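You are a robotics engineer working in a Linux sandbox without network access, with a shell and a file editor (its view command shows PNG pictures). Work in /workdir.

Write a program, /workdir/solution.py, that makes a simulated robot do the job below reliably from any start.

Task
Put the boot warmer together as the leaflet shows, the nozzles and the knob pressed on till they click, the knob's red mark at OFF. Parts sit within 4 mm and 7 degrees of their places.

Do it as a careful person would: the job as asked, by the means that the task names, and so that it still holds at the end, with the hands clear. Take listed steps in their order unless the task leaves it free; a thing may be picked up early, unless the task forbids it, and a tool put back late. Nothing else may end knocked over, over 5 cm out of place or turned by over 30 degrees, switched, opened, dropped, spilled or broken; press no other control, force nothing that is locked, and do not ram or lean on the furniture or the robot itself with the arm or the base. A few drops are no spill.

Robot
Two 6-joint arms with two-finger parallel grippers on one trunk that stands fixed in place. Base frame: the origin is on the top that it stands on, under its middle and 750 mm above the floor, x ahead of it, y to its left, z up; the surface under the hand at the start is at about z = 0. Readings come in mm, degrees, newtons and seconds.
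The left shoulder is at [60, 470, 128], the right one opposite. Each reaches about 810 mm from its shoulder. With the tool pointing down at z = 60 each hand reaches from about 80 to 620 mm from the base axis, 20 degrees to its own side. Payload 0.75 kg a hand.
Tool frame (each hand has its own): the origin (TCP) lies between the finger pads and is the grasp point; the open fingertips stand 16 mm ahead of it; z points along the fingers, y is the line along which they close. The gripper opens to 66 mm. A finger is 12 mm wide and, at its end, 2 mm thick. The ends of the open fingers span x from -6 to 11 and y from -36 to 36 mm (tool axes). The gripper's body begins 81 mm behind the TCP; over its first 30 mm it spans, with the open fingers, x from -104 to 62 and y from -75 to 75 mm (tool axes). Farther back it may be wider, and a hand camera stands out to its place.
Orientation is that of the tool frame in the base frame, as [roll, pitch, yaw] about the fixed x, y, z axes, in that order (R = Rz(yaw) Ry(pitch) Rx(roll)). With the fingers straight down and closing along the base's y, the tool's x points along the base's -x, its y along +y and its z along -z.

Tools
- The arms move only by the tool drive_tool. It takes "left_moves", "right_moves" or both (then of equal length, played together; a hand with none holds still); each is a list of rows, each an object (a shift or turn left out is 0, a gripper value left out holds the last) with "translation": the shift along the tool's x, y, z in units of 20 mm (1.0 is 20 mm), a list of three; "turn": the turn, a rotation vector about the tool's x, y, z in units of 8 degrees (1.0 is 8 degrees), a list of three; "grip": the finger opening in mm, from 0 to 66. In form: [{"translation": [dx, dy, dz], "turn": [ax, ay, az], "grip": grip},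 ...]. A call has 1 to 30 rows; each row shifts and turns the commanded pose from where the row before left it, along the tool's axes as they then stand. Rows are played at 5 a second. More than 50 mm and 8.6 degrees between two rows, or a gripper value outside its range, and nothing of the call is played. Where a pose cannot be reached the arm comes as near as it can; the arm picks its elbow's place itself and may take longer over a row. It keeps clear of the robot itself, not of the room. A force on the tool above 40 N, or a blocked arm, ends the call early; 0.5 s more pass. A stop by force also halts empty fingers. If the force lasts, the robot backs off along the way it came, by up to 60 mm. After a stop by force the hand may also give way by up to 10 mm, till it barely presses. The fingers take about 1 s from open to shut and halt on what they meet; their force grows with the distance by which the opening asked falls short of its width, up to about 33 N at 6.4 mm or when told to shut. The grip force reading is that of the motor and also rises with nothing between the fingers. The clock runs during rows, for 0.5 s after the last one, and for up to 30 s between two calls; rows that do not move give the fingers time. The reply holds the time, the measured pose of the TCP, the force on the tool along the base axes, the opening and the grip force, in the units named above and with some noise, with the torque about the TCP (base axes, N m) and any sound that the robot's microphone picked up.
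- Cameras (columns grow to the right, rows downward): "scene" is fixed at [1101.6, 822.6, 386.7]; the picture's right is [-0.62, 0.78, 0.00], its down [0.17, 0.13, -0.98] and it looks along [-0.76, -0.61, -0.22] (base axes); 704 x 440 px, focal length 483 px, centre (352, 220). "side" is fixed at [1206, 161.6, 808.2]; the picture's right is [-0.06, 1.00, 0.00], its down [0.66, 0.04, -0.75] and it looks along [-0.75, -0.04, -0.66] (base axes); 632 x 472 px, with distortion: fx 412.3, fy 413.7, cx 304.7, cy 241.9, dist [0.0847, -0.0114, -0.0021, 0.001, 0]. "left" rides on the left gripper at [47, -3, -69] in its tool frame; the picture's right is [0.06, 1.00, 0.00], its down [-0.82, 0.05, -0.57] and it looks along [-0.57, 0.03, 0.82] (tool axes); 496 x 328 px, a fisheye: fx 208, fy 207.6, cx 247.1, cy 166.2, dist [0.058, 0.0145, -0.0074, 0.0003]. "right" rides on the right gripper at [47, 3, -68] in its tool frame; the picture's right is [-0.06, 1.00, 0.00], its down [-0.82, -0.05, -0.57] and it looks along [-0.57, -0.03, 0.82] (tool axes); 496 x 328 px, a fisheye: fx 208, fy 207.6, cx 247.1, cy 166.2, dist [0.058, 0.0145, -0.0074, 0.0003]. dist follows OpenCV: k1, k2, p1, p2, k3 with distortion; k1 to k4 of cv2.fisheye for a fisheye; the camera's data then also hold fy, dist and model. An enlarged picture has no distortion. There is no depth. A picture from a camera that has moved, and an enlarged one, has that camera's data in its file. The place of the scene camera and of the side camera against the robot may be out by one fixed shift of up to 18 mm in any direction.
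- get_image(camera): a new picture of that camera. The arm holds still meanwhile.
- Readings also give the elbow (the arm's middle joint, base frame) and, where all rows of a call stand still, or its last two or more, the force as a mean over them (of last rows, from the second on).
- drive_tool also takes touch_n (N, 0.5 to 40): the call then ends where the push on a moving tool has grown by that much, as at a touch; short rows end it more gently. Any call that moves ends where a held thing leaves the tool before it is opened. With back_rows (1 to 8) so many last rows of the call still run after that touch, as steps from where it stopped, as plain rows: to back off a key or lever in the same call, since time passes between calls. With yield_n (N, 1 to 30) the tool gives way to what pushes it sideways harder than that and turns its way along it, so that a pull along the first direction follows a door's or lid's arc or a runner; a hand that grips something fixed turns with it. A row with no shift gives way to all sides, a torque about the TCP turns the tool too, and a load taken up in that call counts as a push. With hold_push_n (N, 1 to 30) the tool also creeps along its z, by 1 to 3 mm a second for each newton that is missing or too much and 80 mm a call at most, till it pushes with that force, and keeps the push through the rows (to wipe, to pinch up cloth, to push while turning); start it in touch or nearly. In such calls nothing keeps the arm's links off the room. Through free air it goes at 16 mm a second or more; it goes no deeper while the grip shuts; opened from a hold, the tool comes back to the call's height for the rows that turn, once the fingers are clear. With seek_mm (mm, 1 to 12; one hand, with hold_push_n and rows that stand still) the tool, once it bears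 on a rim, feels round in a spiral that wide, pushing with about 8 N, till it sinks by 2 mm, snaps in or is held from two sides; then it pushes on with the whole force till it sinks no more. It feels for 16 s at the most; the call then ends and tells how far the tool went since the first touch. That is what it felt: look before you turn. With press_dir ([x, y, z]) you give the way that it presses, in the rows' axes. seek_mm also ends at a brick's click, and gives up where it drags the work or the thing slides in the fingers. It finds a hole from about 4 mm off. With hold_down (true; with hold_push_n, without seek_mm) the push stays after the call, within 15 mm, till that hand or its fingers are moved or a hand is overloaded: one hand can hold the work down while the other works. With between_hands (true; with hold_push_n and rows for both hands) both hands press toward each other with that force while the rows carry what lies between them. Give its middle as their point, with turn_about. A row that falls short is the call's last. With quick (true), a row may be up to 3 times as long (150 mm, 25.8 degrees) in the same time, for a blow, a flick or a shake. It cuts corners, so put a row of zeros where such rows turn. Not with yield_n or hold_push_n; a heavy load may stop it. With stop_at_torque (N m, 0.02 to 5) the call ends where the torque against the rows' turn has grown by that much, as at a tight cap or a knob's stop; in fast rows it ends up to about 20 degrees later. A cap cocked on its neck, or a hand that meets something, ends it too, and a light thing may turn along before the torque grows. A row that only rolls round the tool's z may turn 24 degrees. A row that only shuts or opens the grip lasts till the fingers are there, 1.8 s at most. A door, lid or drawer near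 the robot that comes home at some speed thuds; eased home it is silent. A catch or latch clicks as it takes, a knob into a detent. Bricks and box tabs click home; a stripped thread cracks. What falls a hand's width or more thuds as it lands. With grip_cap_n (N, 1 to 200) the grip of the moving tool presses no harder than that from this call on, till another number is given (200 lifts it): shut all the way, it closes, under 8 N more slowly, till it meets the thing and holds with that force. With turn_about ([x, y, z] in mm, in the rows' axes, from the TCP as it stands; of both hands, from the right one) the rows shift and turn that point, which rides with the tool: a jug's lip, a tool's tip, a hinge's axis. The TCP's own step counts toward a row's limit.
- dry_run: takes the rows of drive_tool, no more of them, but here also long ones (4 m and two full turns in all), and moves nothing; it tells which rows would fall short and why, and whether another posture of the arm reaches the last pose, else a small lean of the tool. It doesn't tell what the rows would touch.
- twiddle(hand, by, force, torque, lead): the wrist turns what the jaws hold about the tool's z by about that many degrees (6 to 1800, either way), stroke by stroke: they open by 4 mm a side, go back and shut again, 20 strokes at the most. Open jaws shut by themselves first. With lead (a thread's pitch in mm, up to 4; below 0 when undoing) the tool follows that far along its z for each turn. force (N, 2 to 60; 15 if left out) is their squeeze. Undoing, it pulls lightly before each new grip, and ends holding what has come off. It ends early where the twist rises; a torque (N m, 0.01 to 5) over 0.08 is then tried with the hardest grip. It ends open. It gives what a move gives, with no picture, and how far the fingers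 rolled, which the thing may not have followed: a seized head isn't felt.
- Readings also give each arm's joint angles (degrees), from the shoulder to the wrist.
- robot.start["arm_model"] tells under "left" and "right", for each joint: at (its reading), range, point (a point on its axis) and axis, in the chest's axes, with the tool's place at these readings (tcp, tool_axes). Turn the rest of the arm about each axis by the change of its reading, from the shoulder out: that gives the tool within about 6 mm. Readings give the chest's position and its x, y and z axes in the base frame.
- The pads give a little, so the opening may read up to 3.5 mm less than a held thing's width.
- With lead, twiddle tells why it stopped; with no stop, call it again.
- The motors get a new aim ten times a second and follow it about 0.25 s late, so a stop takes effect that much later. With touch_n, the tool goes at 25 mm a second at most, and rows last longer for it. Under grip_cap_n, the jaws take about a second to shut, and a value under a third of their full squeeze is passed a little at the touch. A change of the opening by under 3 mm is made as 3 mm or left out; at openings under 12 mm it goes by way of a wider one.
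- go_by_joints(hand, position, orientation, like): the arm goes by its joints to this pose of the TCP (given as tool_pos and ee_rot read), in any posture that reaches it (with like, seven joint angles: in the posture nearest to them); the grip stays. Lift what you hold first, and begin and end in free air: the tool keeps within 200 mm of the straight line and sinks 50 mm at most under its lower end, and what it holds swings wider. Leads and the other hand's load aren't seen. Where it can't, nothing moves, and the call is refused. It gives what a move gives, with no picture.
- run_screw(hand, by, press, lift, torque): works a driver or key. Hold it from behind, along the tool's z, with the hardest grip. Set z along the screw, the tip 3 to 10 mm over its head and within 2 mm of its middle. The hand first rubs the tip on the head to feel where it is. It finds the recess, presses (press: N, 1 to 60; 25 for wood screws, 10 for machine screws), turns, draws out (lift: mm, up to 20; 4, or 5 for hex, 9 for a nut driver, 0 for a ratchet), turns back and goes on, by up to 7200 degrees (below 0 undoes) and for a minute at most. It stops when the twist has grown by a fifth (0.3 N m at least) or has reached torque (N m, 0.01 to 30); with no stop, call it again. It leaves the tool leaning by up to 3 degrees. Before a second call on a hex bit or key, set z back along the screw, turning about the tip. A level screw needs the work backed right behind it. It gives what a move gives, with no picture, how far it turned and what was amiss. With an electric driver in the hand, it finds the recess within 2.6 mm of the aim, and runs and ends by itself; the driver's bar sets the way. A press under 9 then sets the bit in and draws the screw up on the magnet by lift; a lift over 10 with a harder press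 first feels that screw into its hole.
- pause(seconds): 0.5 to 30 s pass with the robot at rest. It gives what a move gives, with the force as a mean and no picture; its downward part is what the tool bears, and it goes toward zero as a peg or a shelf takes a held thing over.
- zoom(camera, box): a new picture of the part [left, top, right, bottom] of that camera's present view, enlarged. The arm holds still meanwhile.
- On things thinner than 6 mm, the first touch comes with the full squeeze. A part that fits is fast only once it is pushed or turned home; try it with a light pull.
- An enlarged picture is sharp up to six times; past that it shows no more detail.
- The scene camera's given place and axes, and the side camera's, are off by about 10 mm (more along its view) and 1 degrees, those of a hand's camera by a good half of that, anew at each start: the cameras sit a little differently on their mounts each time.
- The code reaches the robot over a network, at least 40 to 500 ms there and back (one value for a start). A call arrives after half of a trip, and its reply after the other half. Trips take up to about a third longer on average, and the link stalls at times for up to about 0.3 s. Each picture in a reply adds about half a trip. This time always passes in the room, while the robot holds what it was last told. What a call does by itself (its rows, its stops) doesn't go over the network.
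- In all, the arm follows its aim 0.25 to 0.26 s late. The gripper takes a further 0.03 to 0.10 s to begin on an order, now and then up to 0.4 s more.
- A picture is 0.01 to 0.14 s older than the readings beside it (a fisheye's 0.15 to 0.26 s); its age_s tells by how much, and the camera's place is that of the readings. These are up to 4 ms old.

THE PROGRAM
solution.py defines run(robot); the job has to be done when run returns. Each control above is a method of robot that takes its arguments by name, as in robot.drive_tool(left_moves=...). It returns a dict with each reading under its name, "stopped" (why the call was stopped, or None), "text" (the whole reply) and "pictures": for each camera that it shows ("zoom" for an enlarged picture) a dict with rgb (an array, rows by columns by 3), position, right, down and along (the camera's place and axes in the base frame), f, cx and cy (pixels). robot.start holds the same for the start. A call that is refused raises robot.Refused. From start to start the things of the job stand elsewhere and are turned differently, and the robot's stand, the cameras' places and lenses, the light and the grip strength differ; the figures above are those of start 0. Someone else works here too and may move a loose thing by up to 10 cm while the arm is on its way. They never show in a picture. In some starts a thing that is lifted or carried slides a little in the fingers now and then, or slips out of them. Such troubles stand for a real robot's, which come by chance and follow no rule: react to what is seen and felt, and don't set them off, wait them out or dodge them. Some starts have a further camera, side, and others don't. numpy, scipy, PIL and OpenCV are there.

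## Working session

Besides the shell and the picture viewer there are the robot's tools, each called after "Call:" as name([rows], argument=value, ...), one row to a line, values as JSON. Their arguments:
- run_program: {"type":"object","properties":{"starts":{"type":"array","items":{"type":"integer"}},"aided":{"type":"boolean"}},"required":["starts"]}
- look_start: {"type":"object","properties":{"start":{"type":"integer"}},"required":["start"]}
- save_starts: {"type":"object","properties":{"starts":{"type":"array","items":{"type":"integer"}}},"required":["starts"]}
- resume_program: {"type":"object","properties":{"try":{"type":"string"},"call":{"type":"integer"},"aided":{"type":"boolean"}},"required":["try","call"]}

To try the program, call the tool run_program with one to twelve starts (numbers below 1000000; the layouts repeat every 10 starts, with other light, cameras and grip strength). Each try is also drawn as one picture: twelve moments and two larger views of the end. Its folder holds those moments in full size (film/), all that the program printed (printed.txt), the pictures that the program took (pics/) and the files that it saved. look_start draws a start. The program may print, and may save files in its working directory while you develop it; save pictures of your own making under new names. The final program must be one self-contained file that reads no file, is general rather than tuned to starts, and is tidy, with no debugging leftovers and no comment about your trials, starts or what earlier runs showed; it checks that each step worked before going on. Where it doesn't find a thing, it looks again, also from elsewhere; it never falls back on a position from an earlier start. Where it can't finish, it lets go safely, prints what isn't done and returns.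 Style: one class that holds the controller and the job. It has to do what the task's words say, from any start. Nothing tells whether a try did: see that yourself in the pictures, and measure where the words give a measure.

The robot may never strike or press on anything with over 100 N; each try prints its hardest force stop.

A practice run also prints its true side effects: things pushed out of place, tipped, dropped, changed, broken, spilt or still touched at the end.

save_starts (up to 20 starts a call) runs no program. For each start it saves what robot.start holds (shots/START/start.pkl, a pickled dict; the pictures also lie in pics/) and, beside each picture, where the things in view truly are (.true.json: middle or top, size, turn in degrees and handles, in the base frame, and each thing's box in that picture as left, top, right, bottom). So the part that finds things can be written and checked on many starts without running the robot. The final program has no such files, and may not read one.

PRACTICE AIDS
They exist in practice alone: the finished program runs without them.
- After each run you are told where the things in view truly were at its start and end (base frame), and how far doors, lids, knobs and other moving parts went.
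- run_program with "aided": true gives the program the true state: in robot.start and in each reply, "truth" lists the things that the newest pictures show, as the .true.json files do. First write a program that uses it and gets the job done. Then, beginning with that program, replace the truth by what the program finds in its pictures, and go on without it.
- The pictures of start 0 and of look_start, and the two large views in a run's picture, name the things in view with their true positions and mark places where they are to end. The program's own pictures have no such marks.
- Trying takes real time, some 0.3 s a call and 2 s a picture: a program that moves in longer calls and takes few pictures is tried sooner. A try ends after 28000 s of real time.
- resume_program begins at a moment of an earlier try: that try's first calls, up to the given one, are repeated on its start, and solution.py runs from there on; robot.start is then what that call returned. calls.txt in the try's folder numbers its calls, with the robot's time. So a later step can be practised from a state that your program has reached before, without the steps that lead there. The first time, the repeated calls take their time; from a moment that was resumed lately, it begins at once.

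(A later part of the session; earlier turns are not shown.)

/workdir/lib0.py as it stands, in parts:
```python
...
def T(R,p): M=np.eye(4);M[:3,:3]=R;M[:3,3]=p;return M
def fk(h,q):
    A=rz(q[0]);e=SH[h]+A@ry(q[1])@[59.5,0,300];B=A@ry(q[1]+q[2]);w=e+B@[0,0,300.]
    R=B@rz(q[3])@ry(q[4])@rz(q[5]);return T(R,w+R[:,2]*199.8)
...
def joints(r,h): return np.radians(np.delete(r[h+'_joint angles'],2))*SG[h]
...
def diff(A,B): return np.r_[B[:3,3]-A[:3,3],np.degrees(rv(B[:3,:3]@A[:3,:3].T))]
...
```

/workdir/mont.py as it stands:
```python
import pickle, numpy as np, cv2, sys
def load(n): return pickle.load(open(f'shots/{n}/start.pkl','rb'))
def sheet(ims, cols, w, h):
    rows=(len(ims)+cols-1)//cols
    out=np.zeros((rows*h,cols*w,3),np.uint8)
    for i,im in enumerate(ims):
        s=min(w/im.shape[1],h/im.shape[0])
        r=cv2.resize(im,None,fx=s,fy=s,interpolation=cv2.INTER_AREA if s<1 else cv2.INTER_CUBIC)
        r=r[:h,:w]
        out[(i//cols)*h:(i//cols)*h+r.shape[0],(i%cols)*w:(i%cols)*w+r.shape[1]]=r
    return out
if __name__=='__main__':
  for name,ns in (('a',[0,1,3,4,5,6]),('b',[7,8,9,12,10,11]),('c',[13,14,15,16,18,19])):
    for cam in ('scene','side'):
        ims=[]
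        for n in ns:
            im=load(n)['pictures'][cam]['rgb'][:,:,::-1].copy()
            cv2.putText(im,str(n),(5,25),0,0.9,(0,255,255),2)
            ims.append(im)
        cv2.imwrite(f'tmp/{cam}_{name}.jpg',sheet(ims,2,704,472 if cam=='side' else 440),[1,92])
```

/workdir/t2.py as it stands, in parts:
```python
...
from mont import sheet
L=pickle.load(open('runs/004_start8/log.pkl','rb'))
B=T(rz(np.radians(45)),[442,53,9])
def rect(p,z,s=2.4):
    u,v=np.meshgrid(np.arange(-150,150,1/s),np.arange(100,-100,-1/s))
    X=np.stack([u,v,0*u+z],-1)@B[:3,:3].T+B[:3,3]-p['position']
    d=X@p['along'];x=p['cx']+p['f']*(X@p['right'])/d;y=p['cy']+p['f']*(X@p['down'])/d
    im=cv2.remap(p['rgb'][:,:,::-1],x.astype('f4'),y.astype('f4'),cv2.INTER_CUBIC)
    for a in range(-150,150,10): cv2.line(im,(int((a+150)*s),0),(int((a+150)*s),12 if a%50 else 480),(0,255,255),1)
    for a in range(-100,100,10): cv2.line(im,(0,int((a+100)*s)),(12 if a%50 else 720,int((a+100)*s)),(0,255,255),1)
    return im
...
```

View /workdir/tmp/a.jpg

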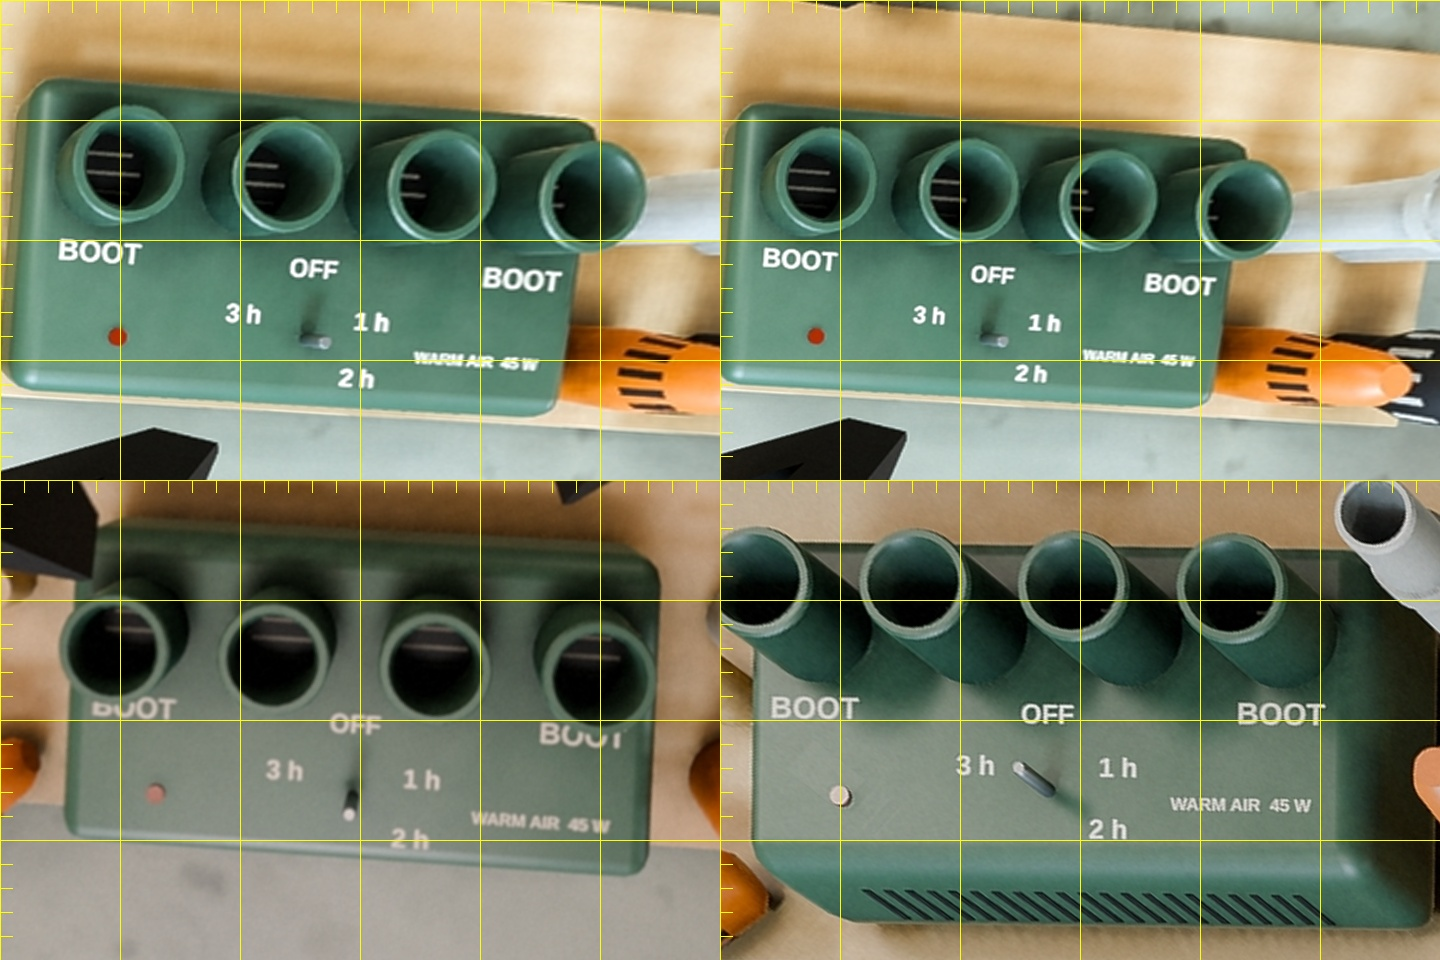

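```bash
cd /workdir; mkdir -p src; cat > src/a_geom.py <<'E'
from types import SimpleNamespace as Record

import cv2
import numpy as np
from scipy.spatial import ConvexHull
from scipy.spatial.transform import Rotation

DEG = np.pi / 180
UP = np.array([0.0, 0.0, 1.0])


# ---------------------------------------------------------------- poses

def unit(v):
    return v / np.maximum(np.linalg.norm(v, axis=-1, keepdims=True), 1e-12)


def wrap(angle):
    return (angle + np.pi) % (2 * np.pi) - np.pi


def turn(vector):
    return Rotation.from_rotvec(vector).as_matrix()


def turn_of(matrix):
    return Rotation.from_matrix(matrix).as_rotvec()


def about(axis, angle):
    """Rotation(s) about coordinate axis 0, 1 or 2."""
    c, s = np.cos(angle), np.sin(angle)
    i, j = (axis + 1) % 3, (axis + 2) % 3
    m = np.zeros(np.shape(angle) + (3, 3))
    m[..., axis, axis] = 1
    m[..., i, i], m[..., j, j], m[..., j, i], m[..., i, j] = c, c, s, -s
    return m


def pose(rotation=np.eye(3), position=(0, 0, 0)):
    shape = np.broadcast_shapes(np.shape(rotation)[:-2], np.shape(position)[:-1])
    m = np.zeros(shape + (4, 4))
    m[..., :3, :3], m[..., :3, 3], m[..., 3, 3] = rotation, position, 1
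    return m


def shift(vector):
    return pose(position=vector)


def inverse(m):
    return np.linalg.inv(m)


def carry(m, points):
    """Points (n, 3) moved by one pose or by a stack of poses."""
    return np.asarray(points) @ np.swapaxes(m[..., :3, :3], -1, -2) + m[..., None, :3, 3]


def twist(step, pivot):
    """The rigid motion(s) that turn by step[3:] about the pivot and shift it by step[:3]."""
    rotation = turn(step[..., 3:])
    return pose(rotation, pivot + step[..., :3] - rotation @ pivot)


def gap(a, b):
    """The shift and turn, in base axes, that lead from pose a to pose b."""
    return np.r_[b[:3, 3] - a[:3, 3], turn_of(b[:3, :3] @ a[:3, :3].T)]


def swing(a, b):
    """The smallest rotation that takes direction a to direction b."""
    normal = np.cross(a, b)
    size = np.linalg.norm(normal)
    if size < 1e-9:
        normal = np.cross(a, np.eye(3)[np.argmin(abs(np.asarray(a)))])
    return turn(unit(normal) * np.arctan2(size, np.dot(a, b)))


# ---------------------------------------------------------------- shapes

def hull(points):
    """A convex solid: its face planes and a ball around it."""
    points = np.asarray(points, float)
    middle = (points.min(0) + points.max(0)) / 2
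    planes = ConvexHull(points).equations
    _, keep = np.unique(planes[:, :3].round(2) + 0.0, axis=0, return_index=True)
    return Record(planes=planes[keep], middle=middle, reach=np.linalg.norm(points - middle, axis=1).max())


def corners(xs, ys, zs):
    return np.array([(x, y, z) for x in xs for y in ys for z in zs], float)


def rings(profile, count=16, at=(0, 0, 0)):
    """Points on the circles (radius, height) of a profile."""
    a = np.arange(count) * 2 * np.pi / count
    return np.vstack([np.c_[r * np.cos(a), r * np.sin(a), np.full(count, z)] for r, z in profile]) + at


def placed(solid, m):
    normals = solid.planes[:, :3] @ m[:3, :3].T
    return Record(planes=np.c_[normals, solid.planes[:, 3] - normals @ m[:3, 3]],
                  middle=m[:3, :3] @ solid.middle + m[:3, 3], reach=solid.reach)


def shape(lathes=(), lines=(), solids=(), **more):
    """A model: turned surfaces (pose, profile), straight edges and convex solids."""
    return Record(lathes=[(m, np.array(p, float)) for m, p in lathes],
                  lines=np.array(lines, float).reshape(-1, 2, 3), solids=list(solids), **more)


def clearance(solids, points, limit=60.0):
    """The distance of each point from the nearest solid (below 0 inside), at most the limit."""
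    flat = points.reshape(-1, 3)
    out = np.full(len(flat), limit)
    for solid in solids:
        near = np.flatnonzero(((flat - solid.middle) ** 2).sum(1) < (solid.reach + limit) ** 2)
        if len(near):
            out[near] = np.minimum(out[near], (flat[near] @ solid.planes[:, :3].T + solid.planes[:, 3]).max(1))
    return out.reshape(points.shape[:-1])


def hidden(solids, points, eye, margin=-0.4):
    """Which of the points a solid, grown by the margin, hides from the eye."""
    out = np.zeros(len(points), bool)
    ray = eye - points
    length2 = (ray ** 2).sum(1)
    for solid in solids:
        to = solid.middle - points
        along = np.clip((to * ray).sum(1) / length2, 0, 1)
        near = np.flatnonzero(~out & (((to - along[:, None] * ray) ** 2).sum(1) < (solid.reach + abs(margin)) ** 2))
        if len(near):
            start = points[near] @ solid.planes[:, :3].T + solid.planes[:, 3] - margin
            rate = ray[near] @ solid.planes[:, :3].T
            rate[rate == 0] = 1e-9
            cut = -start / rate
            out[near] = np.where(rate < 0, cut, 0).max(1).clip(0) < np.where(rate > 0, cut, 1).min(1).clip(None, 1)
    return out


def outline(model, eye, step):
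    """Points, tangents and outward directions of the model's edges as seen from the eye.

    The outward direction is zero on creases, where the body lies on both sides."""
    found = []

    def add_line(a, b, outward):
        count = max(1, int(np.linalg.norm(b - a) / step))
        points = a + (np.arange(count)[:, None] + 0.5) / count * (b - a)
        return np.hstack([points, np.tile(np.r_[unit(b - a), outward], (count, 1))])

    for a, b in model.lines:
        found.append(add_line(a, b, np.zeros(3)))
    for m, profile in model.lathes:
        ex, ey, ez = m[:3, :3].T @ (eye - m[:3, 3])
        away, heading = max(np.hypot(ex, ey), 1e-6), np.arctan2(ey, ex)
        sides = np.diff(profile, axis=0)
        level = sides[:, 1] * profile[:-1, 0] + sides[:, 0] * (ez - profile[:-1, 1])
        parts = []
        for (r, z), (dr, dz), bound in zip(profile, sides, level):
            if dz > 1.5 and abs(bound) < dz * away:
                for a in heading + np.array([-1, 1]) * np.arccos(bound / (dz * away)):
                    out = np.array([np.cos(a), np.sin(a), 0])
                    parts.append(add_line(r * out + z * UP, (r + dr) * out + (z + dz) * UP, unit(dz * out - dr * UP)))
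        for k, (r, z) in enumerate(profile[1:-1]):
            count = max(8, int(2 * np.pi * r / step))
            a = heading + (np.arange(count) + 0.5) * 2 * np.pi / count
            out = np.c_[np.cos(a), np.sin(a), np.zeros(count)]
            facing = sides[k:k + 2, 1:] * away * np.cos(a - heading) > level[k:k + 2, None]
            rim = facing[0] != facing[1]
            before, after = unit(sides[k:k + 2])
            keep = rim | (facing[0] & (before @ after < 0.6))
            normal = (before + after)[1] * out - (before + after)[0] * UP
            outer = rim & (min(before[1], after[1]) > -0.01)
            parts.append(np.hstack([r * out + z * UP, np.cross(UP, out), unit(normal) * outer[:, None]])[keep])
        for part in parts:
            part = (part.reshape(-1, 3) @ m[:3, :3].T).reshape(-1, 9)
            part[:, :3] += m[:3, 3]
            found.append(part)
    found = np.vstack(found) if found else np.zeros((0, 9))
    return found[:, :3], found[:, 3:6], found[:, 6:]
E
cat > dev.py <<'E'
import sys,pickle,time,json,glob
sys.path.insert(0,'/workdir')
exec(open('/workdir/src/a_geom.py').read())
np.set_printoptions(precision=2,suppress=True,linewidth=170)
from mont import sheet
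E
cat > fit0.py <<'E'
from dev import *
def make_view(p):
    rgb=p['rgb'].astype(np.float32)
    l=np.log(rgb+25)
    grey=cv2.GaussianBlur(l.mean(2),(0,0),0.7)
    ch=cv2.GaussianBlur(np.dstack([l[...,0]-l[...,1],l[...,2]-l[...,1]]),(0,0),1.0)*1.3
    v=Record(rgb=p['rgb'],feat=np.dstack([grey,ch]).astype(np.float32),pose=pose(np.array([p['right'],p['down'],p['along']]).T,p['position']),f=p['f'],c=np.array([p['cx'],p['cy']])-0.5,maps={})
    u,_,w=np.linalg.svd(v.pose[:3,:3]);v.pose[:3,:3]=u@w;v.read=v.pose.copy()
    return v
def project(v,X):
    Y=(X-v.pose[:3,3])@v.pose[:3,:3]
    return v.c+v.f*Y[...,:2]/np.maximum(Y[...,2:],1e-3)
def emap(v,blur):
    if blur not in v.maps:
        k=max(1,int(blur/2));F=cv2.GaussianBlur(v.feat,(0,0),min(2.0,blur*0.3)) if blur>2 else v.feat
        s=max(1,min(2.0,blur*0.3)+0.3)
        gx=cv2.Sobel(F,cv2.CV_32F,1,0)*s/8;gy=cv2.Sobel(F,cv2.CV_32F,0,1)*s/8
        xx,xy,yy=(gx*gx).sum(2),(gx*gy).sum(2),(gy*gy).sum(2);out=[]
        for a in np.arange(12)*np.pi/12:
            c,s=np.cos(a),np.sin(a);al=np.sqrt(np.maximum(c*c*xx+2*c*s*xy+s*s*yy,0));ac=np.sqrt(np.maximum(xx+yy-al*al,0))
            r=np.maximum(al-1.5*ac,0);r=(r*r/(r*r+0.03**2)).astype('f4')
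            r=cv2.GaussianBlur(cv2.dilate(r,np.ones((2*k-1,2*k-1),np.uint8)),(0,0),blur*0.5)
            out.append(r-0.5*cv2.blur(r,(int(blur*8)|1,)*2))
        v.maps[blur]=np.stack(out)
    return v.maps[blur]
def edges(v,things,occ,px=6):
    eye=v.pose[:3,3];P=[];solids=[placed(s,M) for m,M in things for s in m.solids]
    for m,M in things:
        e=carry(inverse(M),[eye])[0];p,t,o=outline(m,e,px*np.linalg.norm(e)/v.f)
        P.append(np.hstack([carry(M,p),t@M[:3,:3].T,o@M[:3,:3].T]))
    P=np.vstack(P);u=project(v,P[:,:3]);H,W=v.rgb.shape[:2]
    ok=(u[:,0]>2)&(u[:,1]>2)&(u[:,0]<W-3)&(u[:,1]<H-3)&((P[:,:3]-eye)@v.pose[:3,2]>10);P=P[ok];u=u[ok]
    ok=~hidden(solids,P[:,:3],eye)&~hidden(occ,P[:,:3],eye,1.0);P=P[ok];u=u[ok]
    t=unit(project(v,P[:,:3]+0.1*P[:,3:6])-u);n=np.c_[-t[:,1],t[:,0]]
    return P[:,:3],u,n
def coarse(v,things,occ,pivot,sig,blurs=(10,5,2.5),N=3000):
    X,u,n=edges(v,things,occ,12);rng=np.random.default_rng(0);H,W=v.rgb.shape[:2]
    b=np.round(np.arctan2(n[:,1],n[:,0])/(np.pi/12)).astype(int)%12
    J=np.stack([(project(v,carry(twist(np.eye(6)[k]*1e-4*sig[k],pivot),X))-u)/1e-4 for k in range(6)],-1).reshape(-1,6)
    w,V=np.linalg.eigh(J.T@J/len(X));S=rng.normal(size=(N,6))
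    for blur in blurs:
        E=emap(v,blur)
        for it in range(3):
            U=np.round(project(v,carry(twist(S*sig,pivot),X))).astype(int);ok=(U[...,0]>=0)&(U[...,0]<W)&(U[...,1]>=0)&(U[...,1]<H)
            sc=(E[b,U[...,1].clip(0,H-1),U[...,0].clip(0,W-1)]*ok).mean(1)-0.002*(S*S).sum(1)
            top=S[np.argsort(-sc)[:25]];best=top[0]
            S=np.repeat(top,40,0)+(rng.normal(size=(1000,6))*np.minimum(0.5,0.6*blur/np.sqrt(w.clip(1e-9))/(1+it*0.5)))@V.T;S[::40]=top
    return twist(best*sig,pivot),sc.max()
def profiles(v,u,n,L):
    d=np.arange(-L-1,L+1.01,0.5);t=np.c_[n[:,1],-n[:,0]]
    S=sum(cv2.remap(v.feat,*np.moveaxis((u[:,None]+d[None,:,None]*n[:,None]+k*t[:,None]).astype('f4'),-1,0),cv2.INTER_LINEAR,borderMode=cv2.BORDER_REPLICATE) for k in (-1.5,0,1.5))/3
    g=np.linalg.norm(S[:,2:]-S[:,:-2],axis=2);d=d[1:-1]
    pk=(g[:,1:-1]>=g[:,:-2])&(g[:,1:-1]>g[:,2:]);off=0.25*(g[:,:-2]-g[:,2:])/np.minimum(g[:,:-2]-2*g[:,1:-1]+g[:,2:],-1e-9)
    g=g[:,1:-1];return d[1:-1]+off*pk,pk*g*g/(g*g+0.03**2)
def fine(v,things,occ,pivot,sig,sigmas=(3,1.5,0.8)):
    D=np.eye(4)
    for s in sigmas:
        X,u,n=edges(v,[(m,D@M) for m,M in things],occ)
        d,w=profiles(v,u,n,int(3*s+2))
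        J=np.stack([((project(v,carry(twist(np.eye(6)[k]*1e-4,pivot),X))-u)*n).sum(1)/1e-4 for k in range(6)],-1)
        x=np.zeros(6)
        for it in range(8):
            r=d-(J@x)[:,None];p=w*np.exp(-0.5*(r/s)**2);tot=p.sum(1);m=(p*d).sum(1)/(tot+1e-9);c=tot/(tot+0.15)
            A=J.T@(J*c[:,None])/s**2/4+np.diag(1/sig**2);x=np.linalg.solve(A,J.T@(c*m)/s**2/4)
        D=twist(x,pivot)@D
    return D,Record(score=tot.clip(0,1).mean(),u=u,n=n,m=m,c=c,X=X,A=A,res=m-J@x)
def draw(v,things,occ=(),s=2):
    im=cv2.resize(v.rgb[:,:,::-1],None,fx=s,fy=s,interpolation=cv2.INTER_CUBIC);X,u,n=edges(v,things,occ,4)
    for a in (u+0.5)*s-0.5: cv2.circle(im,(int(round(a[0]*8)),int(round(a[1]*8))),6,(255,0,255),-1,cv2.LINE_AA,3)
    return im
G=dict(L=130,W=70,z0=3,z1=45,fil=9,sp1=32,sp2=96,sy=30,ro=22.5,ri=19.5,rb=16.5,ch=3,sz=73,shy=-36,shr=3,shz=60,ledx=-88,ledy=-38,ledr=4,ledz=46,bx=0,by=30,pegx=180,pegx2=250,pegy=33,pegr=11.5)
def base_model(G):
    g=Record(**G);la=[];so=[];f=g.fil
    C=corners((-g.L+f,g.L-f),(-g.W+f,g.W-f),(g.z0+f,g.z1-f))
    for i in range(8):
        for j in range(i):
            if (C[i]!=C[j]).sum()==1 and not (C[i][2]==C[j][2]==g.z0+f): la.append((pose(swing(UP,unit(C[i]-C[j])),C[j]),[(f,0),(f,np.linalg.norm(C[i]-C[j]))]))
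    ball=unit(np.array([c for c in corners(*[(-1,-.5,0,.5,1)]*3) if abs(c).max()==1]))*f
    so.append(hull((C[:,None]+ball).reshape(-1,3)))
    for x in (-g.sp2,-g.sp1,g.sp1,g.sp2):
        la.append((shift((x,g.sy,0)),[(g.ro,g.z1),(g.ro,g.sz),(g.ri,g.sz),(g.rb,g.sz-g.ch),(g.rb,g.z1)]));so.append(hull(rings([(g.ro,g.z1),(g.ro,g.sz-g.ch)],at=(x,g.sy,0))))
    la.append((shift((0,g.shy,0)),[(g.shr,g.z1),(g.shr,g.shz),(0,g.shz)]))
    la.append((shift((g.ledx,g.ledy,0)),[(g.ledr,g.z1),(g.ledr,g.ledz),(0,g.ledz)]))
    return shape(la,[],so)
def board_model(G):
    g=Record(**G);c=np.array([(-300,-110,0),(300,-110,0),(300,110,0),(-300,110,0)],float)+(g.bx,g.by,0)
    lines=[(c[i]-z*UP,c[(i+1)%4]-z*UP) for i in range(4) for z in (0,9)]
    return shape([],lines,[hull(np.vstack([c,c-9*UP]))])
B=pose(about(2,45*DEG),[442,53,9])
if __name__=='__main__':
    L=pickle.load(open('runs/004_start8/log.pkl','rb'));V=[make_view(p) for p in L];th=[(base_model(G),B),(board_model(G),B)];ims=[]
    for i,v in enumerate(V):
        t=time.time();eye=v.pose[:3,3].copy()
        D,sc=coarse(v,th,[],eye,np.r_[10,10,10,[3*DEG if i>1 else 1*DEG]*3]);v.pose=inverse(D)@v.pose
        D,r=fine(v,th,[],eye,np.r_[20,20,20,[5*DEG]*3]);v.pose=inverse(D)@v.pose
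        e=gap(v.read,v.pose);print(i,round(v.f),round(sc,2),round(r.score,2),e[:3],e[3:]/DEG,round(time.time()-t,1));ims.append(draw(v,th,s=1.5))
    pickle.dump([v.pose for v in V],open('tmp/poses.pkl','wb'))
    cv2.imwrite('tmp/a.jpg',sheet([ims[i] for i in (1,2,9,19)],2,744,744))
E
python3 fit0.py
```

```text
0 1481 0.43 0.67 [22.17 17.84 10.56] [0.45 0.34 0.5 ] 0.6
1 2826 0.45 0.66 [12.96 15.01 34.52] [-0.06 -0.82  0.36] 0.5
2 366 0.5 0.71 [-4.32 -2.9   2.99] [-1.72 -3.53  3.71] 0.4
3 366 0.49 0.68 [-4.77 -3.74  3.17] [-2.28 -4.42  4.23] 0.4
4 366 0.46 0.7 [-5.58 -4.25  2.23] [-2.36 -4.69  4.02] 0.4
5 366 0.48 0.72 [-12.78   1.82  -2.1 ] [-1.74 -4.34  4.28] 0.4
6 366 0.48 0.69 [ 0.06  2.75 10.09] [-2.49 -4.78  3.61] 0.4
7 366 0.43 0.73 [-16.41  14.     4.9 ] [-1.45 -4.6   3.6 ] 0.3
8 366 0.47 0.69 [-18.61  10.88   4.88] [-4.12 -4.34  3.55] 0.4
9 366 0.48 0.69 [-14.73  11.15  12.72] [-1.93 -5.52  3.57] 0.4
10 366 0.46 0.69 [-7.44 -5.38 -0.73] [-4.17 -3.18  3.21] 0.4
11 366 0.41 0.58 [-1.26 -3.53  2.27] [-2.69 -4.87  3.23] 0.4
12 366 0.45 0.69 [-21.38  10.1    5.07] [-3.83 -4.47  3.95] 0.3
13 366 0.5 0.7 [-5.14 -2.03  3.29] [-1.84 -3.71  3.64] 0.4
14 366 0.42 0.54 [-12.27   9.41   1.04] [-1.38  0.04  3.05] 0.4
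15 366 0.41 0.53 [-6.41  1.82  6.61] [-0.54  1.75  2.84] 0.4
16 366 0.36 0.5 [-6.84 13.85 -0.24] [-1.26  0.56  2.96] 0.4
17 366 0.36 0.48 [-10.82   0.99   2.76] [-1.76  0.12  2.99] 0.4
18 366 0.45 0.74 [0.55 9.41 7.76] [-1.16 -0.03  3.13] 0.4
19 366 0.37 0.62 [1.77 8.51 5.48] [-2.1   0.81  2.63] 0.4
20 366 0.38 0.61 [1.81 9.26 8.62] [-3.83  0.26  2.47] 0.4
21 366 0.4 0.5 [-4.97  5.44  6.16] [0.27 2.24 2.42] 0.3
22 366 0.41 0.56 [-10.36   0.42   0.13] [-1.86  0.14  2.99] 0.4
23 366 0.41 0.54 [-12.08   9.41   0.91] [-1.4   0.12  3.02] 0.4
```

View /workdir/tmp/a.jpg

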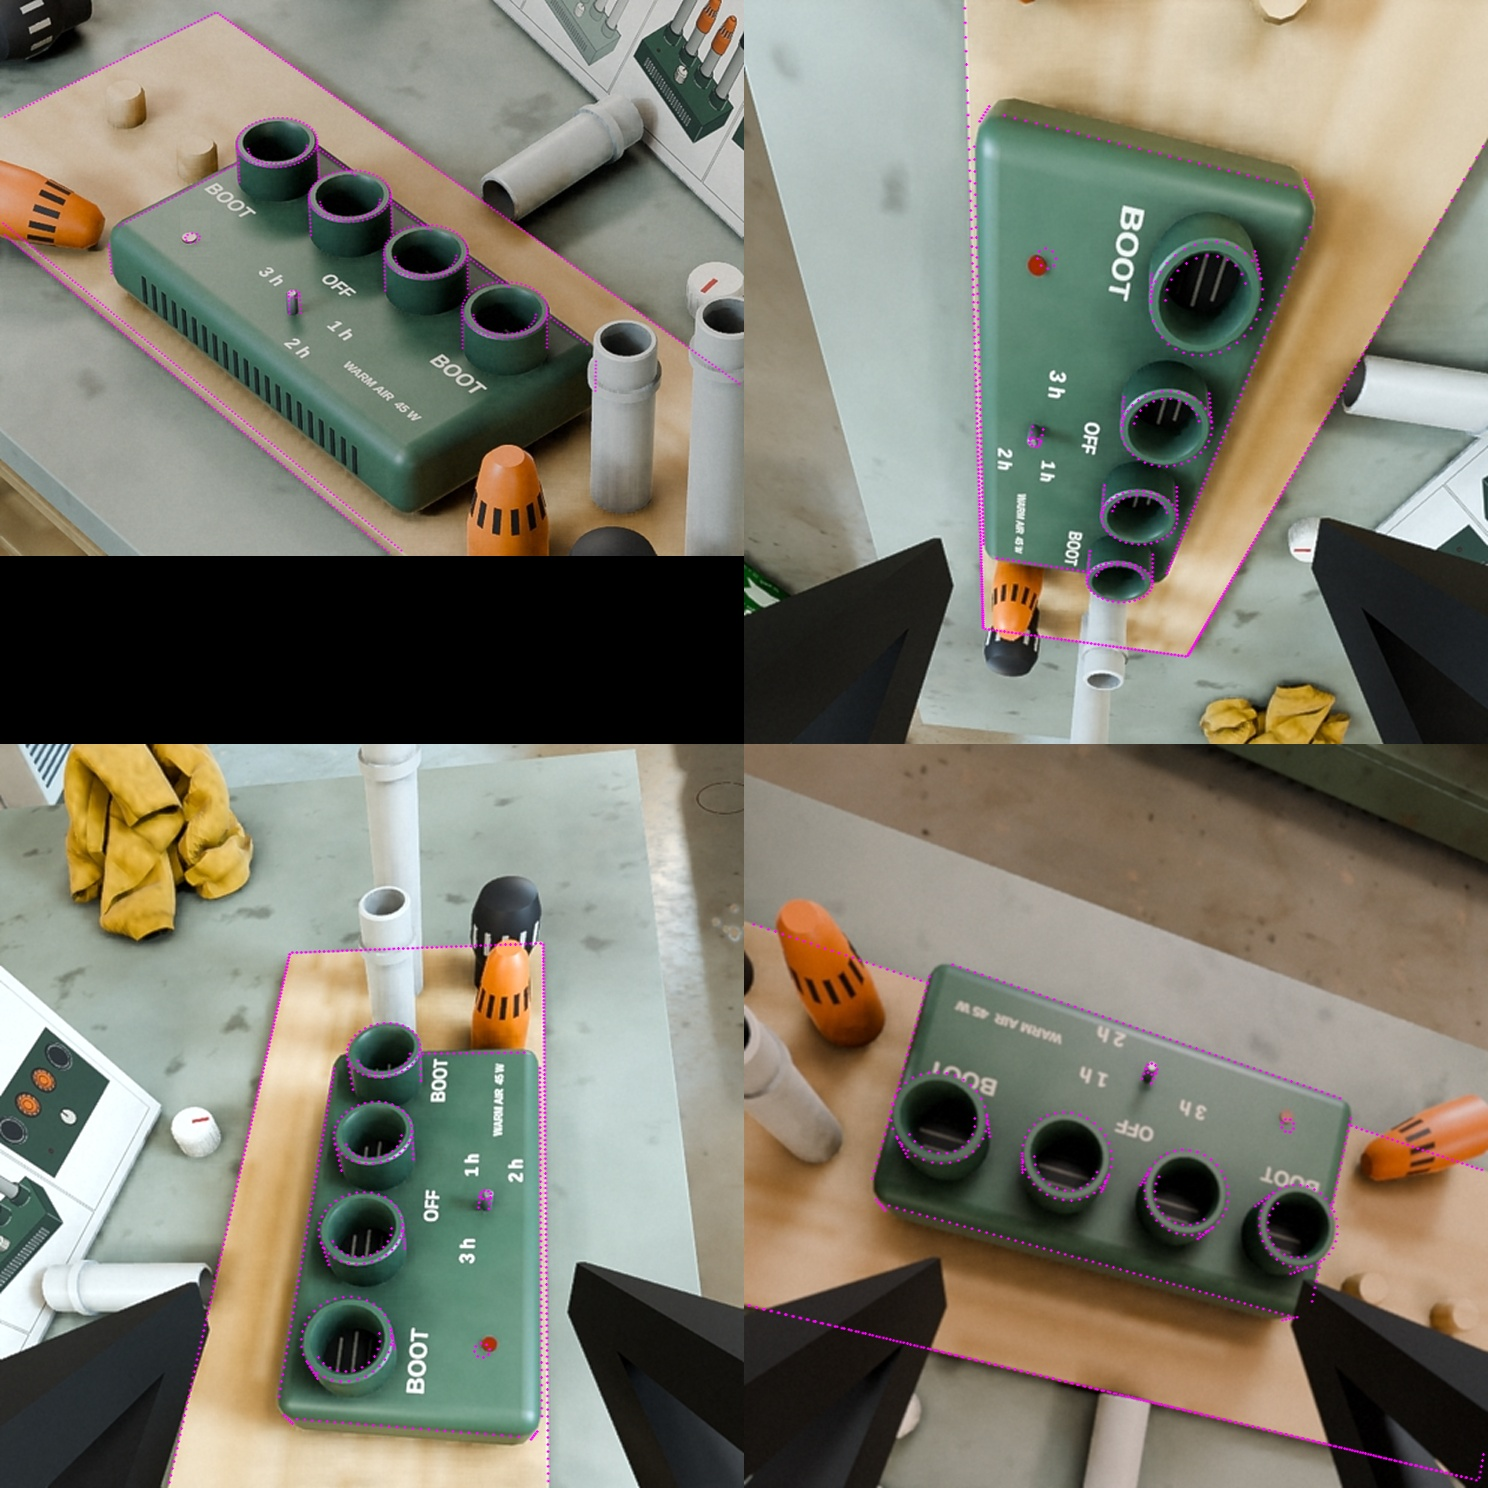

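```bash
cd /workdir; sed -i 's/ and not (C\[i\]\[2\]==C\[j\]\[2\]==g.z0+f)//' fit0.py; cat > ba.py <<'E'
from fit0 import *
from scipy.spatial import cKDTree
def shape_ba(V,G,keys,things,sigmas,free_cam=True,occ=lambda v:[],camsig=np.r_[20,20,20,[5*DEG]*3],ps=3.0):
    G=dict(G)
    for s in sigmas:
        th=things(G);alt=[things({**G,k:G[k]+0.2}) for k in keys]
        H=np.eye(len(keys))/ps**2;b=np.zeros(len(keys));keep=[];rs=[]
        for v in V:
            eye=v.pose[:3,3].copy()
            if free_cam:
                D,r=fine(v,th,occ(v),eye,camsig,(s,));v.pose=inverse(D)@v.pose;eye=v.pose[:3,3].copy()
            X,u,n=edges(v,th,occ(v),4)
            if len(X)<5: keep.append(None);continue
            d,w=profiles(v,u,n,int(3*s+2));p=w*np.exp(-0.5*(d/s)**2);tot=p.sum(1);m=(p*d).sum(1)/(tot+1e-9);c=tot/(tot+0.15)/s**2/4
            J=np.stack([((project(v,carry(twist(np.eye(6)[k]*1e-4,eye),X))-u)*n).sum(1)/1e-4 for k in range(6)],-1)
            def dense(t2):
                P=[]
                for mm,M in t2:
                    e=carry(inverse(M),[eye])[0];pp,tt,_=outline(mm,e,0.3);P.append(carry(M,pp))
                P=np.vstack(P);dd,i=cKDTree(P).query(X);return ((project(v,P[i])-u)*n).sum(1),dd
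            d0,_=dense(th);K=[]
            for t2 in alt:
                d1,dd=dense(t2);K.append((d1-d0)/0.2*(dd<0.6))
            K=np.array(K).T
            A=J.T@(J*c[:,None])+np.diag(1/camsig**2);Bm=J.T@(K*c[:,None]);Ai=np.linalg.inv(A)*free_cam
            H+=K.T@(K*c[:,None])-Bm.T@Ai@Bm;b+=K.T@(c*m)-Bm.T@Ai@(J.T@(c*m));keep.append((Ai,Bm,J.T@(c*m),eye));rs.append(tot.clip(0,1).mean())
        x=np.linalg.solve(H,b)
        for v,kp in zip(V,keep):
            if kp is None: continue
            Ai,Bm,g,eye=kp;v.pose=inverse(twist(Ai@(g-Bm@x),eye))@v.pose
        for k,a in zip(keys,x): G[k]+=a
        print(s,round(np.mean(rs),3),{k:round(float(G[k]),2) for k in keys},flush=True)
    print('sd',dict(zip(keys,np.sqrt(np.diag(np.linalg.inv(H))).round(2).tolist())))
    return G
if __name__=='__main__':
    L=pickle.load(open('runs/004_start8/log.pkl','rb'));V=[make_view(p) for p in L]
    for v,p in zip(V,pickle.load(open('tmp/poses.pkl','rb'))): v.pose=p
    G.update(ledx=-85,ledy=-40,ro=23,ri=20,z1=46,ledz=47)
    things=lambda G:[(base_model(G),B),(board_model(G),B)]
    G=shape_ba(V,G,'L W z0 z1 fil sp1 sp2 sy ro ri rb ch sz shy shr shz ledx ledy ledr ledz'.split(),things,(3,2,2,1.5,1.5,1,1,1,0.8,0.8))
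    pickle.dump([v.pose for v in V],open('tmp/poses2.pkl','wb'));pickle.dump(G,open('tmp/G.pkl','wb'))
    cv2.imwrite('tmp/a.jpg',sheet([draw(V[i],things(G),s=1.5) for i in (0,3,7,20)],2,744,744))
E
time python3 ba.py | tail -5
```

```text
1 0.806 {'L': 129.35, 'W': 69.44, 'z0': 3.92, 'z1': 48.25, 'fil': 10.75, 'sp1': 31.99, 'sp2': 96.06, 'sy': 27.72, 'ro': 22.29, 'ri': 18.05, 'rb': 17.63, 'ch': -0.38, 'sz': 72.88, 'shy': -38.41, 'shr': 2.3, 'shz': 60.83, 'ledx': -85.02, 'ledy': -41.92, 'ledr': 3.68, 'ledz': 49.42}
1 0.806 {'L': 129.36, 'W': 69.44, 'z0': 3.91, 'z1': 48.22, 'fil': 10.73, 'sp1': 32.0, 'sp2': 96.07, 'sy': 27.73, 'ro': 22.32, 'ri': 17.99, 'rb': 17.71, 'ch': -0.52, 'sz': 72.84, 'shy': -38.45, 'shr': 2.36, 'shz': 60.82, 'ledx': -85.03, 'ledy': -41.93, 'ledr': 3.69, 'ledz': 49.39}
0.8 0.755 {'L': 129.36, 'W': 69.44, 'z0': 3.98, 'z1': 48.17, 'fil': 10.62, 'sp1': 32.01, 'sp2': 96.1, 'sy': 27.76, 'ro': 22.36, 'ri': 17.99, 'rb': 17.79, 'ch': -0.66, 'sz': 72.77, 'shy': -38.49, 'shr': 2.41, 'shz': 60.77, 'ledx': -85.07, 'ledy': -41.95, 'ledr': 3.67, 'ledz': 49.32}
0.8 0.757 {'L': 129.37, 'W': 69.45, 'z0': 4.01, 'z1': 48.15, 'fil': 10.59, 'sp1': 32.02, 'sp2': 96.11, 'sy': 27.79, 'ro': 22.38, 'ri': 17.99, 'rb': 17.84, 'ch': -0.75, 'sz': 72.73, 'shy': -38.49, 'shr': 2.42, 'shz': 60.75, 'ledx': -85.09, 'ledy': -41.95, 'ledr': 3.67, 'ledz': 49.34}
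sd {'L': 0.06, 'W': 0.04, 'z0': 0.18, 'z1': 0.15, 'fil': 0.22, 'sp1': 0.04, 'sp2': 0.05, 'sy': 0.05, 'ro': 0.02, 'ri': 3.0, 'rb': 0.03, 'ch': 0.06, 'sz': 0.1, 'shy': 0.12, 'shr': 0.09, 'shz': 0.21, 'ledx': 0.16, 'ledy': 0.15, 'ledr': 0.1, 'ledz': 0.22}
real	0m59.482s
user	1m26.435s
sys	0m0.208s
```

View /workdir/tmp/a.jpg

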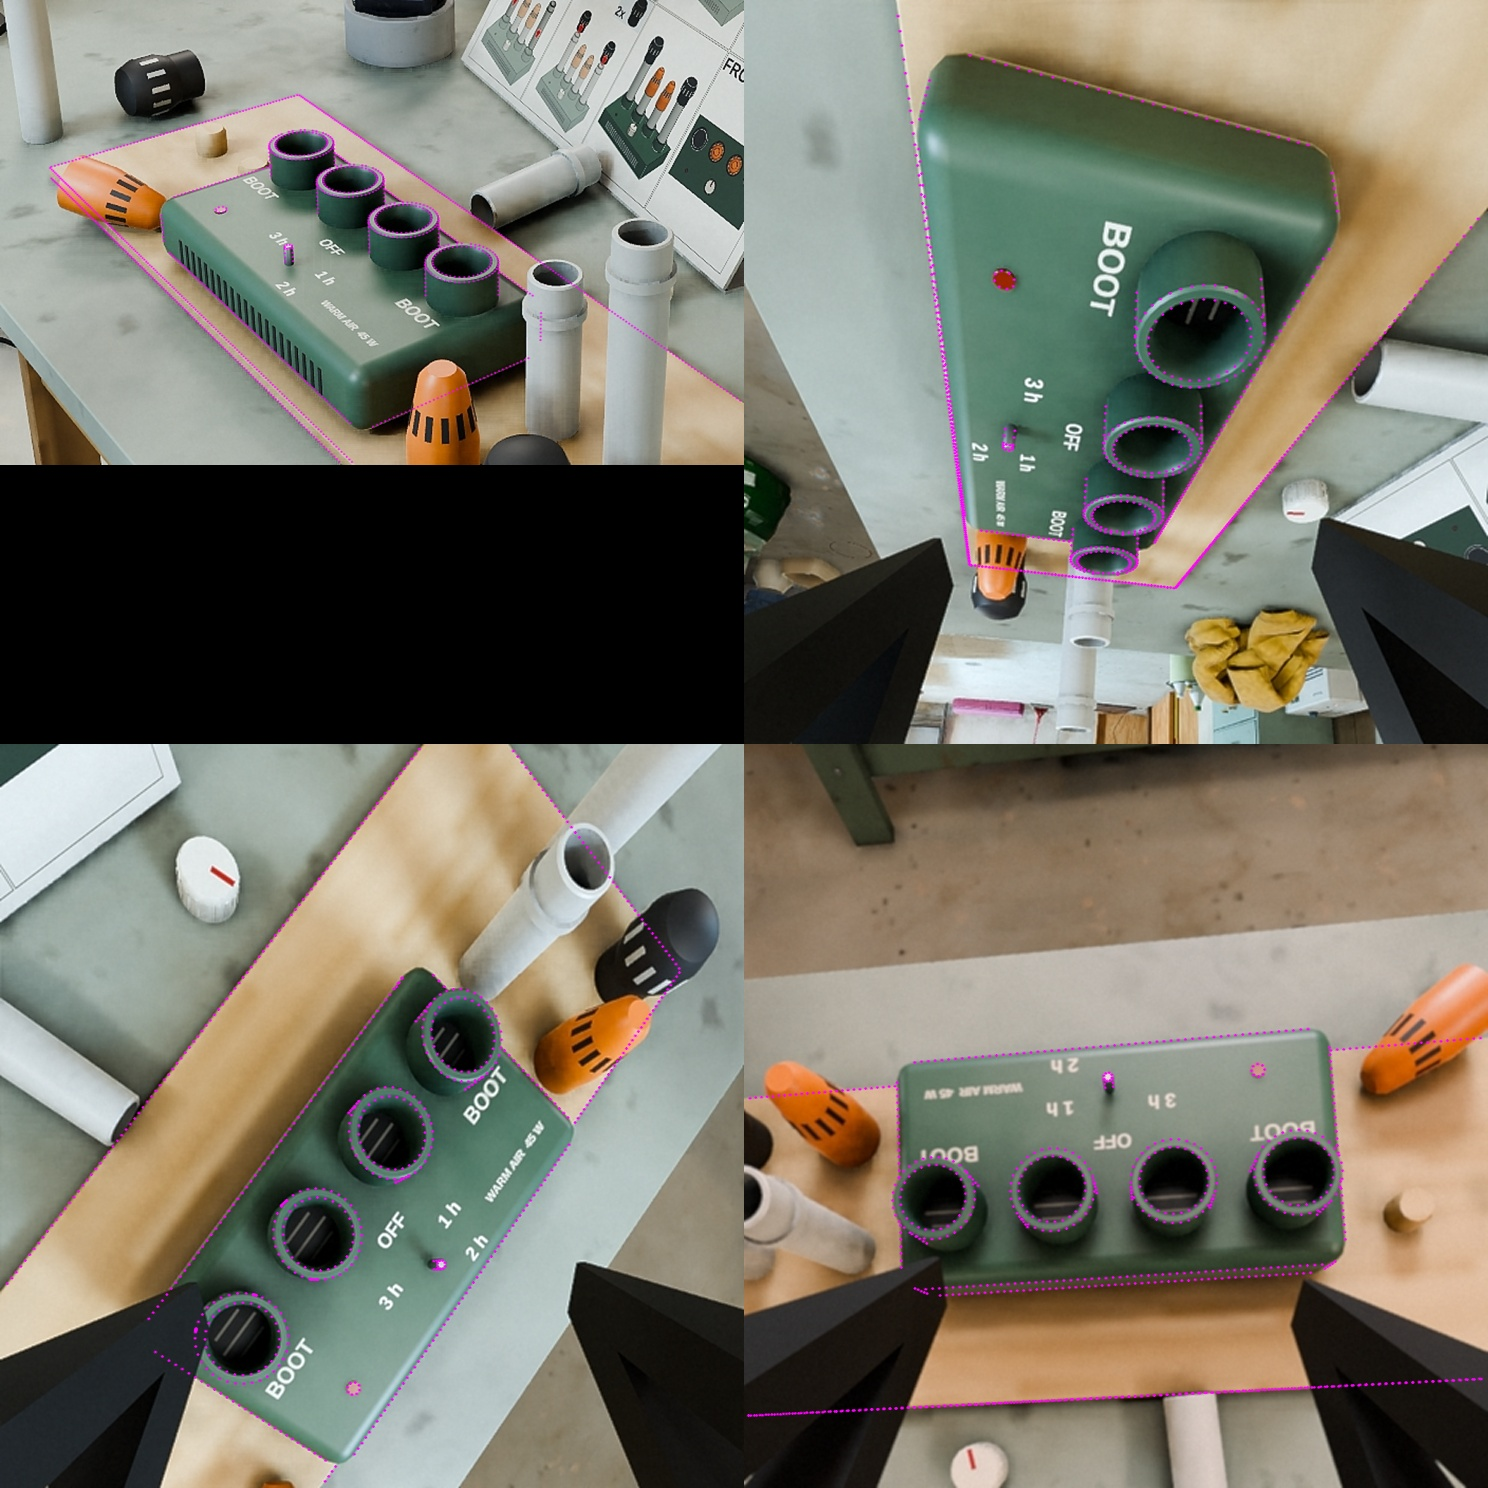

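```bash
cd /workdir; cat > kin0.py <<'E'
from dev import *
import lib0
from scipy.optimize import least_squares
L=pickle.load(open('runs/004_start8/log.pkl','rb'));P=pickle.load(open('tmp/poses2.pkl','rb'))
def campose(p): 
    R=np.array([p['right'],p['down'],p['along']]).T;u,_,w=np.linalg.svd(R);return pose(u@w,p['position'])
for h in ('right','left'):
    I=[i for i,p in enumerate(L) if p['cam']==h]
    Q=[lib0.joints(L[i]['r'],h) for i in I];Tr=[lib0.pose(L[i]['r'],h) for i in I]
    X=[inverse(t)@campose(L[i]) for t,i in zip(Tr,I)];X0=X[0]
    print(h,'mount spread',np.std([x[:3,3] for x in X],0),np.mean([x[:3,3] for x in X],0))
    for i,t,q in zip(I,Tr,Q):
        e=gap(t,P[i]@inverse(X0));print(i,'tcp err',e[:3],e[3:]/DEG,'tool frame',t[:3,:3].T@e[:3],t[:3,:3].T@e[3:]/DEG,'q',(q/DEG).round())
    def res(x):
        r=[]
        for i,q in zip(I,Q):
            M=lib0.fk(h,q+x[:6]*DEG)@twist(np.r_[x[6:9],x[9:12]*DEG],X0[:3,3])@X0;e=gap(M,P[i]);r+=list(e[:3])+list(e[3:]/DEG*4)
        return np.r_[r,x[:6]/5,x[6:9]/6,x[9:12]/0.6]
    s=least_squares(res,np.zeros(12));print(s.x);print(s.fun[:-12].reshape(-1,6)/[1,1,1,4,4,4])
E
python3 kin0.py
```

```text
right mount spread [0.34 0.25 0.11] [ 47.02   2.82 -67.82]
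2 tcp err [-1.95 -2.81  2.58] [-1.25 -3.18  3.67] tool frame [ 2.42 -0.03 -3.53] [ 1.98 -0.81 -4.54] q [55. 20. 57. -0. 84.  0.]
3 tcp err [-4.6  -1.7   2.44] [-1.79 -3.88  4.13] tool frame [ 1.99  2.78 -4.27] [ 1.18 -0.76 -5.77] q [55.  5. 96. -0. 46.  1.]
4 tcp err [-7.84 -0.59  2.05] [-2.09 -4.46  3.93] tool frame [ 1.71  6.06 -5.13] [ 0.19 -0.86 -6.24] q [ 56.  -7. 118.  -2.  20.   2.]
5 tcp err [-9.92  3.06  3.15] [-1.21 -3.74  4.22] tool frame [ 8.92  4.28 -4.45] [-0.71 -1.12 -5.61] q [61.  6. 89. -5. 49. 68.]
6 tcp err [ 1.89 -0.43  4.43] [-1.96 -4.42  3.55] tool frame [-0.03 -3.64 -3.19] [ 1.69  1.1  -5.65] q [ 50.   6.  89.   4.  49. -67.]
7 tcp err [-5.14  9.28  6.87] [-0.47 -3.86  3.49] tool frame [11.25 -4.52 -3.56] [-1.95  0.98 -4.75] q [ 58.  25.  51.  -2.  73. 153.]
8 tcp err [-10.43   4.34   3.72] [-3.34 -3.61  3.49] tool frame [  3.5  -10.6   -4.12] [ 0.15 -0.66 -5.99] q [ 58.  -6. 110. 174. -21.  -3.]
9 tcp err [-6.1   7.81 11.22] [-1.4  -5.06  3.48] tool frame [  8.94 -11.31  -4.04] [ 0.33  1.71 -6.05] q [  54.   -6.  111.    3.   20. -173.]
10 tcp err [-8.21 -5.78  1.91] [-3.78 -2.57  3.16] tool frame [ 6.36 -0.91 -7.94] [ 1.41 -0.35 -5.36] q [  74.    8.   94.  145.  -53. -120.]
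11 tcp err [-1.41 -4.16 -3.14] [-2.33 -4.51  3.14] tool frame [ 5.34  0.67 -0.44] [ 1.64  1.51 -5.54] q [ 37.   9.  94.  35.  52. -59.]
12 tcp err [-15.65   6.43   4.63] [-3.2  -3.84  3.83] tool frame [  6.17 -15.63  -5.05] [ 2.09 -0.01 -5.94] q [  59.  -22.  138. -150.    8.  -39.]
13 tcp err [-2.   -2.94  2.65] [-1.21 -3.22  3.55] tool frame [ 2.42 -0.05 -3.71] [ 1.91 -0.86 -4.48] q [56. 18. 58. -0. 83.  0.]
[ 1.27 -0.11  0.06 -2.47 -1.23 -2.93  5.81 -1.94 -3.79  0.1   0.45 -0.02]
[[ 0.72 -0.72 -0.99  0.05  0.12  0.06]
 [-0.16  0.11  0.66  0.05 -0.12 -0.03]
 [-1.29  0.12  0.74 -0.18 -0.2  -0.14]
 [-0.29  0.44  0.47 -0.05 -0.05 -0.03]
 [-0.18 -0.05 -0.56  0.04 -0.02 -0.06]
 [ 0.45 -0.63 -1.25  0.12  0.07  0.  ]
 [-0.39  0.24  0.51 -0.02 -0.05 -0.2 ]
 [-0.31  0.47 -0.39 -0.04 -0.01 -0.14]
 [ 0.1   0.58  0.57 -0.16  0.2  -0.08]
 [-1.03 -0.31  0.22 -0.03 -0.3  -0.17]
 [-1.41  0.83  0.83 -0.14 -0.06 -0.19]
 [ 0.57 -0.49 -0.44  0.14  0.19  0.1 ]]
left mount spread [0.52 0.44 0.27] [ 47.14  -2.8  -68.81]
14 tcp err [-5.88  5.69  5.97] [-0.47  0.89  3.09] tool frame [ 7.19  0.   -7.13] [ 0.49  0.37 -3.2 ] q [-49.  13.  57.   2. 102.  -4.]
15 tcp err [-6.51  5.5   4.48] [-0.85  1.43  2.86] tool frame [ 6.09 -0.65 -7.43] [ 0.38  0.47 -3.25] q [-50.  -8.  98.   3.  68.  -6.]
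16 tcp err [-0.66  9.78  4.42] [-0.46  1.23  2.85] tool frame [ 8.43 -1.56 -6.49] [ 0.62  0.12 -3.08] q [-42.   2.  79.  -0.  80.  63.]
17 tcp err [-6.74 -0.79  5.85] [-1.18  0.85  3.05] tool frame [ 5.55 -0.87 -6.99] [ 0.34  0.22 -3.36] q [-57.   4.  77.   5.  81. -72.]
18 tcp err [6.07 3.23 8.37] [-0.44  0.85  3.16] tool frame [ 7.34 -3.54 -7.13] [ 0.32 -0.22 -3.28] q [-46.  21.  50.   1.  91. 150.]
19 tcp err [3.3  2.56 8.6 ] [-1.37  1.23  2.67] tool frame [ 6.32 -3.23 -6.4 ] [ 0.17  0.07 -3.24] q [-48.  -9. 100.   4.  51. 165.]
20 tcp err [ 4.45 -1.03 12.06] [-2.48  0.69  2.42] tool frame [ 9.81 -4.5  -7.05] [-0.04  1.23 -3.31] q [ -52.   -9.  100. -173.  -51.    1.]
21 tcp err [-3.96  8.87  1.91] [-0.3   2.11  2.37] tool frame [ 7.47 -1.46 -6.34] [ 0.7   0.29 -3.09] q [-27.  -4.  98. -22.  66.  53.]
22 tcp err [-8.13  2.21  4.26] [-1.7   0.6   3.03] tool frame [ 5.89  0.1  -7.38] [ 0.37  0.2  -3.5 ] q [-69.   2.  85.  21.  79. -55.]
23 tcp err [-5.95  6.13  5.93] [-0.54  0.89  3.03] tool frame [ 7.47  0.27 -7.23] [ 0.51  0.31 -3.15] q [-49.  13.  58.   2. 100.  -4.]
[ 0.3  -0.05 -0.33 -0.26  0.55 -2.9   6.5  -1.15 -5.25  0.35  0.13 -0.04]
[[ 0.58 -0.25  0.14 -0.02 -0.03  0.06]
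 [ 0.07 -0.4   0.63  0.12  0.09 -0.09]
 [ 1.03  0.09 -0.57  0.08  0.02 -0.08]
 [-0.57 -0.35 -0.28  0.03 -0.14  0.04]
 [ 0.76 -0.27 -0.    0.05  0.17  0.11]
 [-0.27  0.74 -0.39 -0.18 -0.06 -0.13]
 [-0.02  1.33  0.26 -0.34  0.11 -0.23]
 [ 0.2  -0.29 -1.28  0.19  0.23 -0.17]
 [-0.88  0.45  0.62 -0.33 -0.27  0.01]
 [ 0.16  0.12  0.29 -0.1  -0.05 -0.03]]
```

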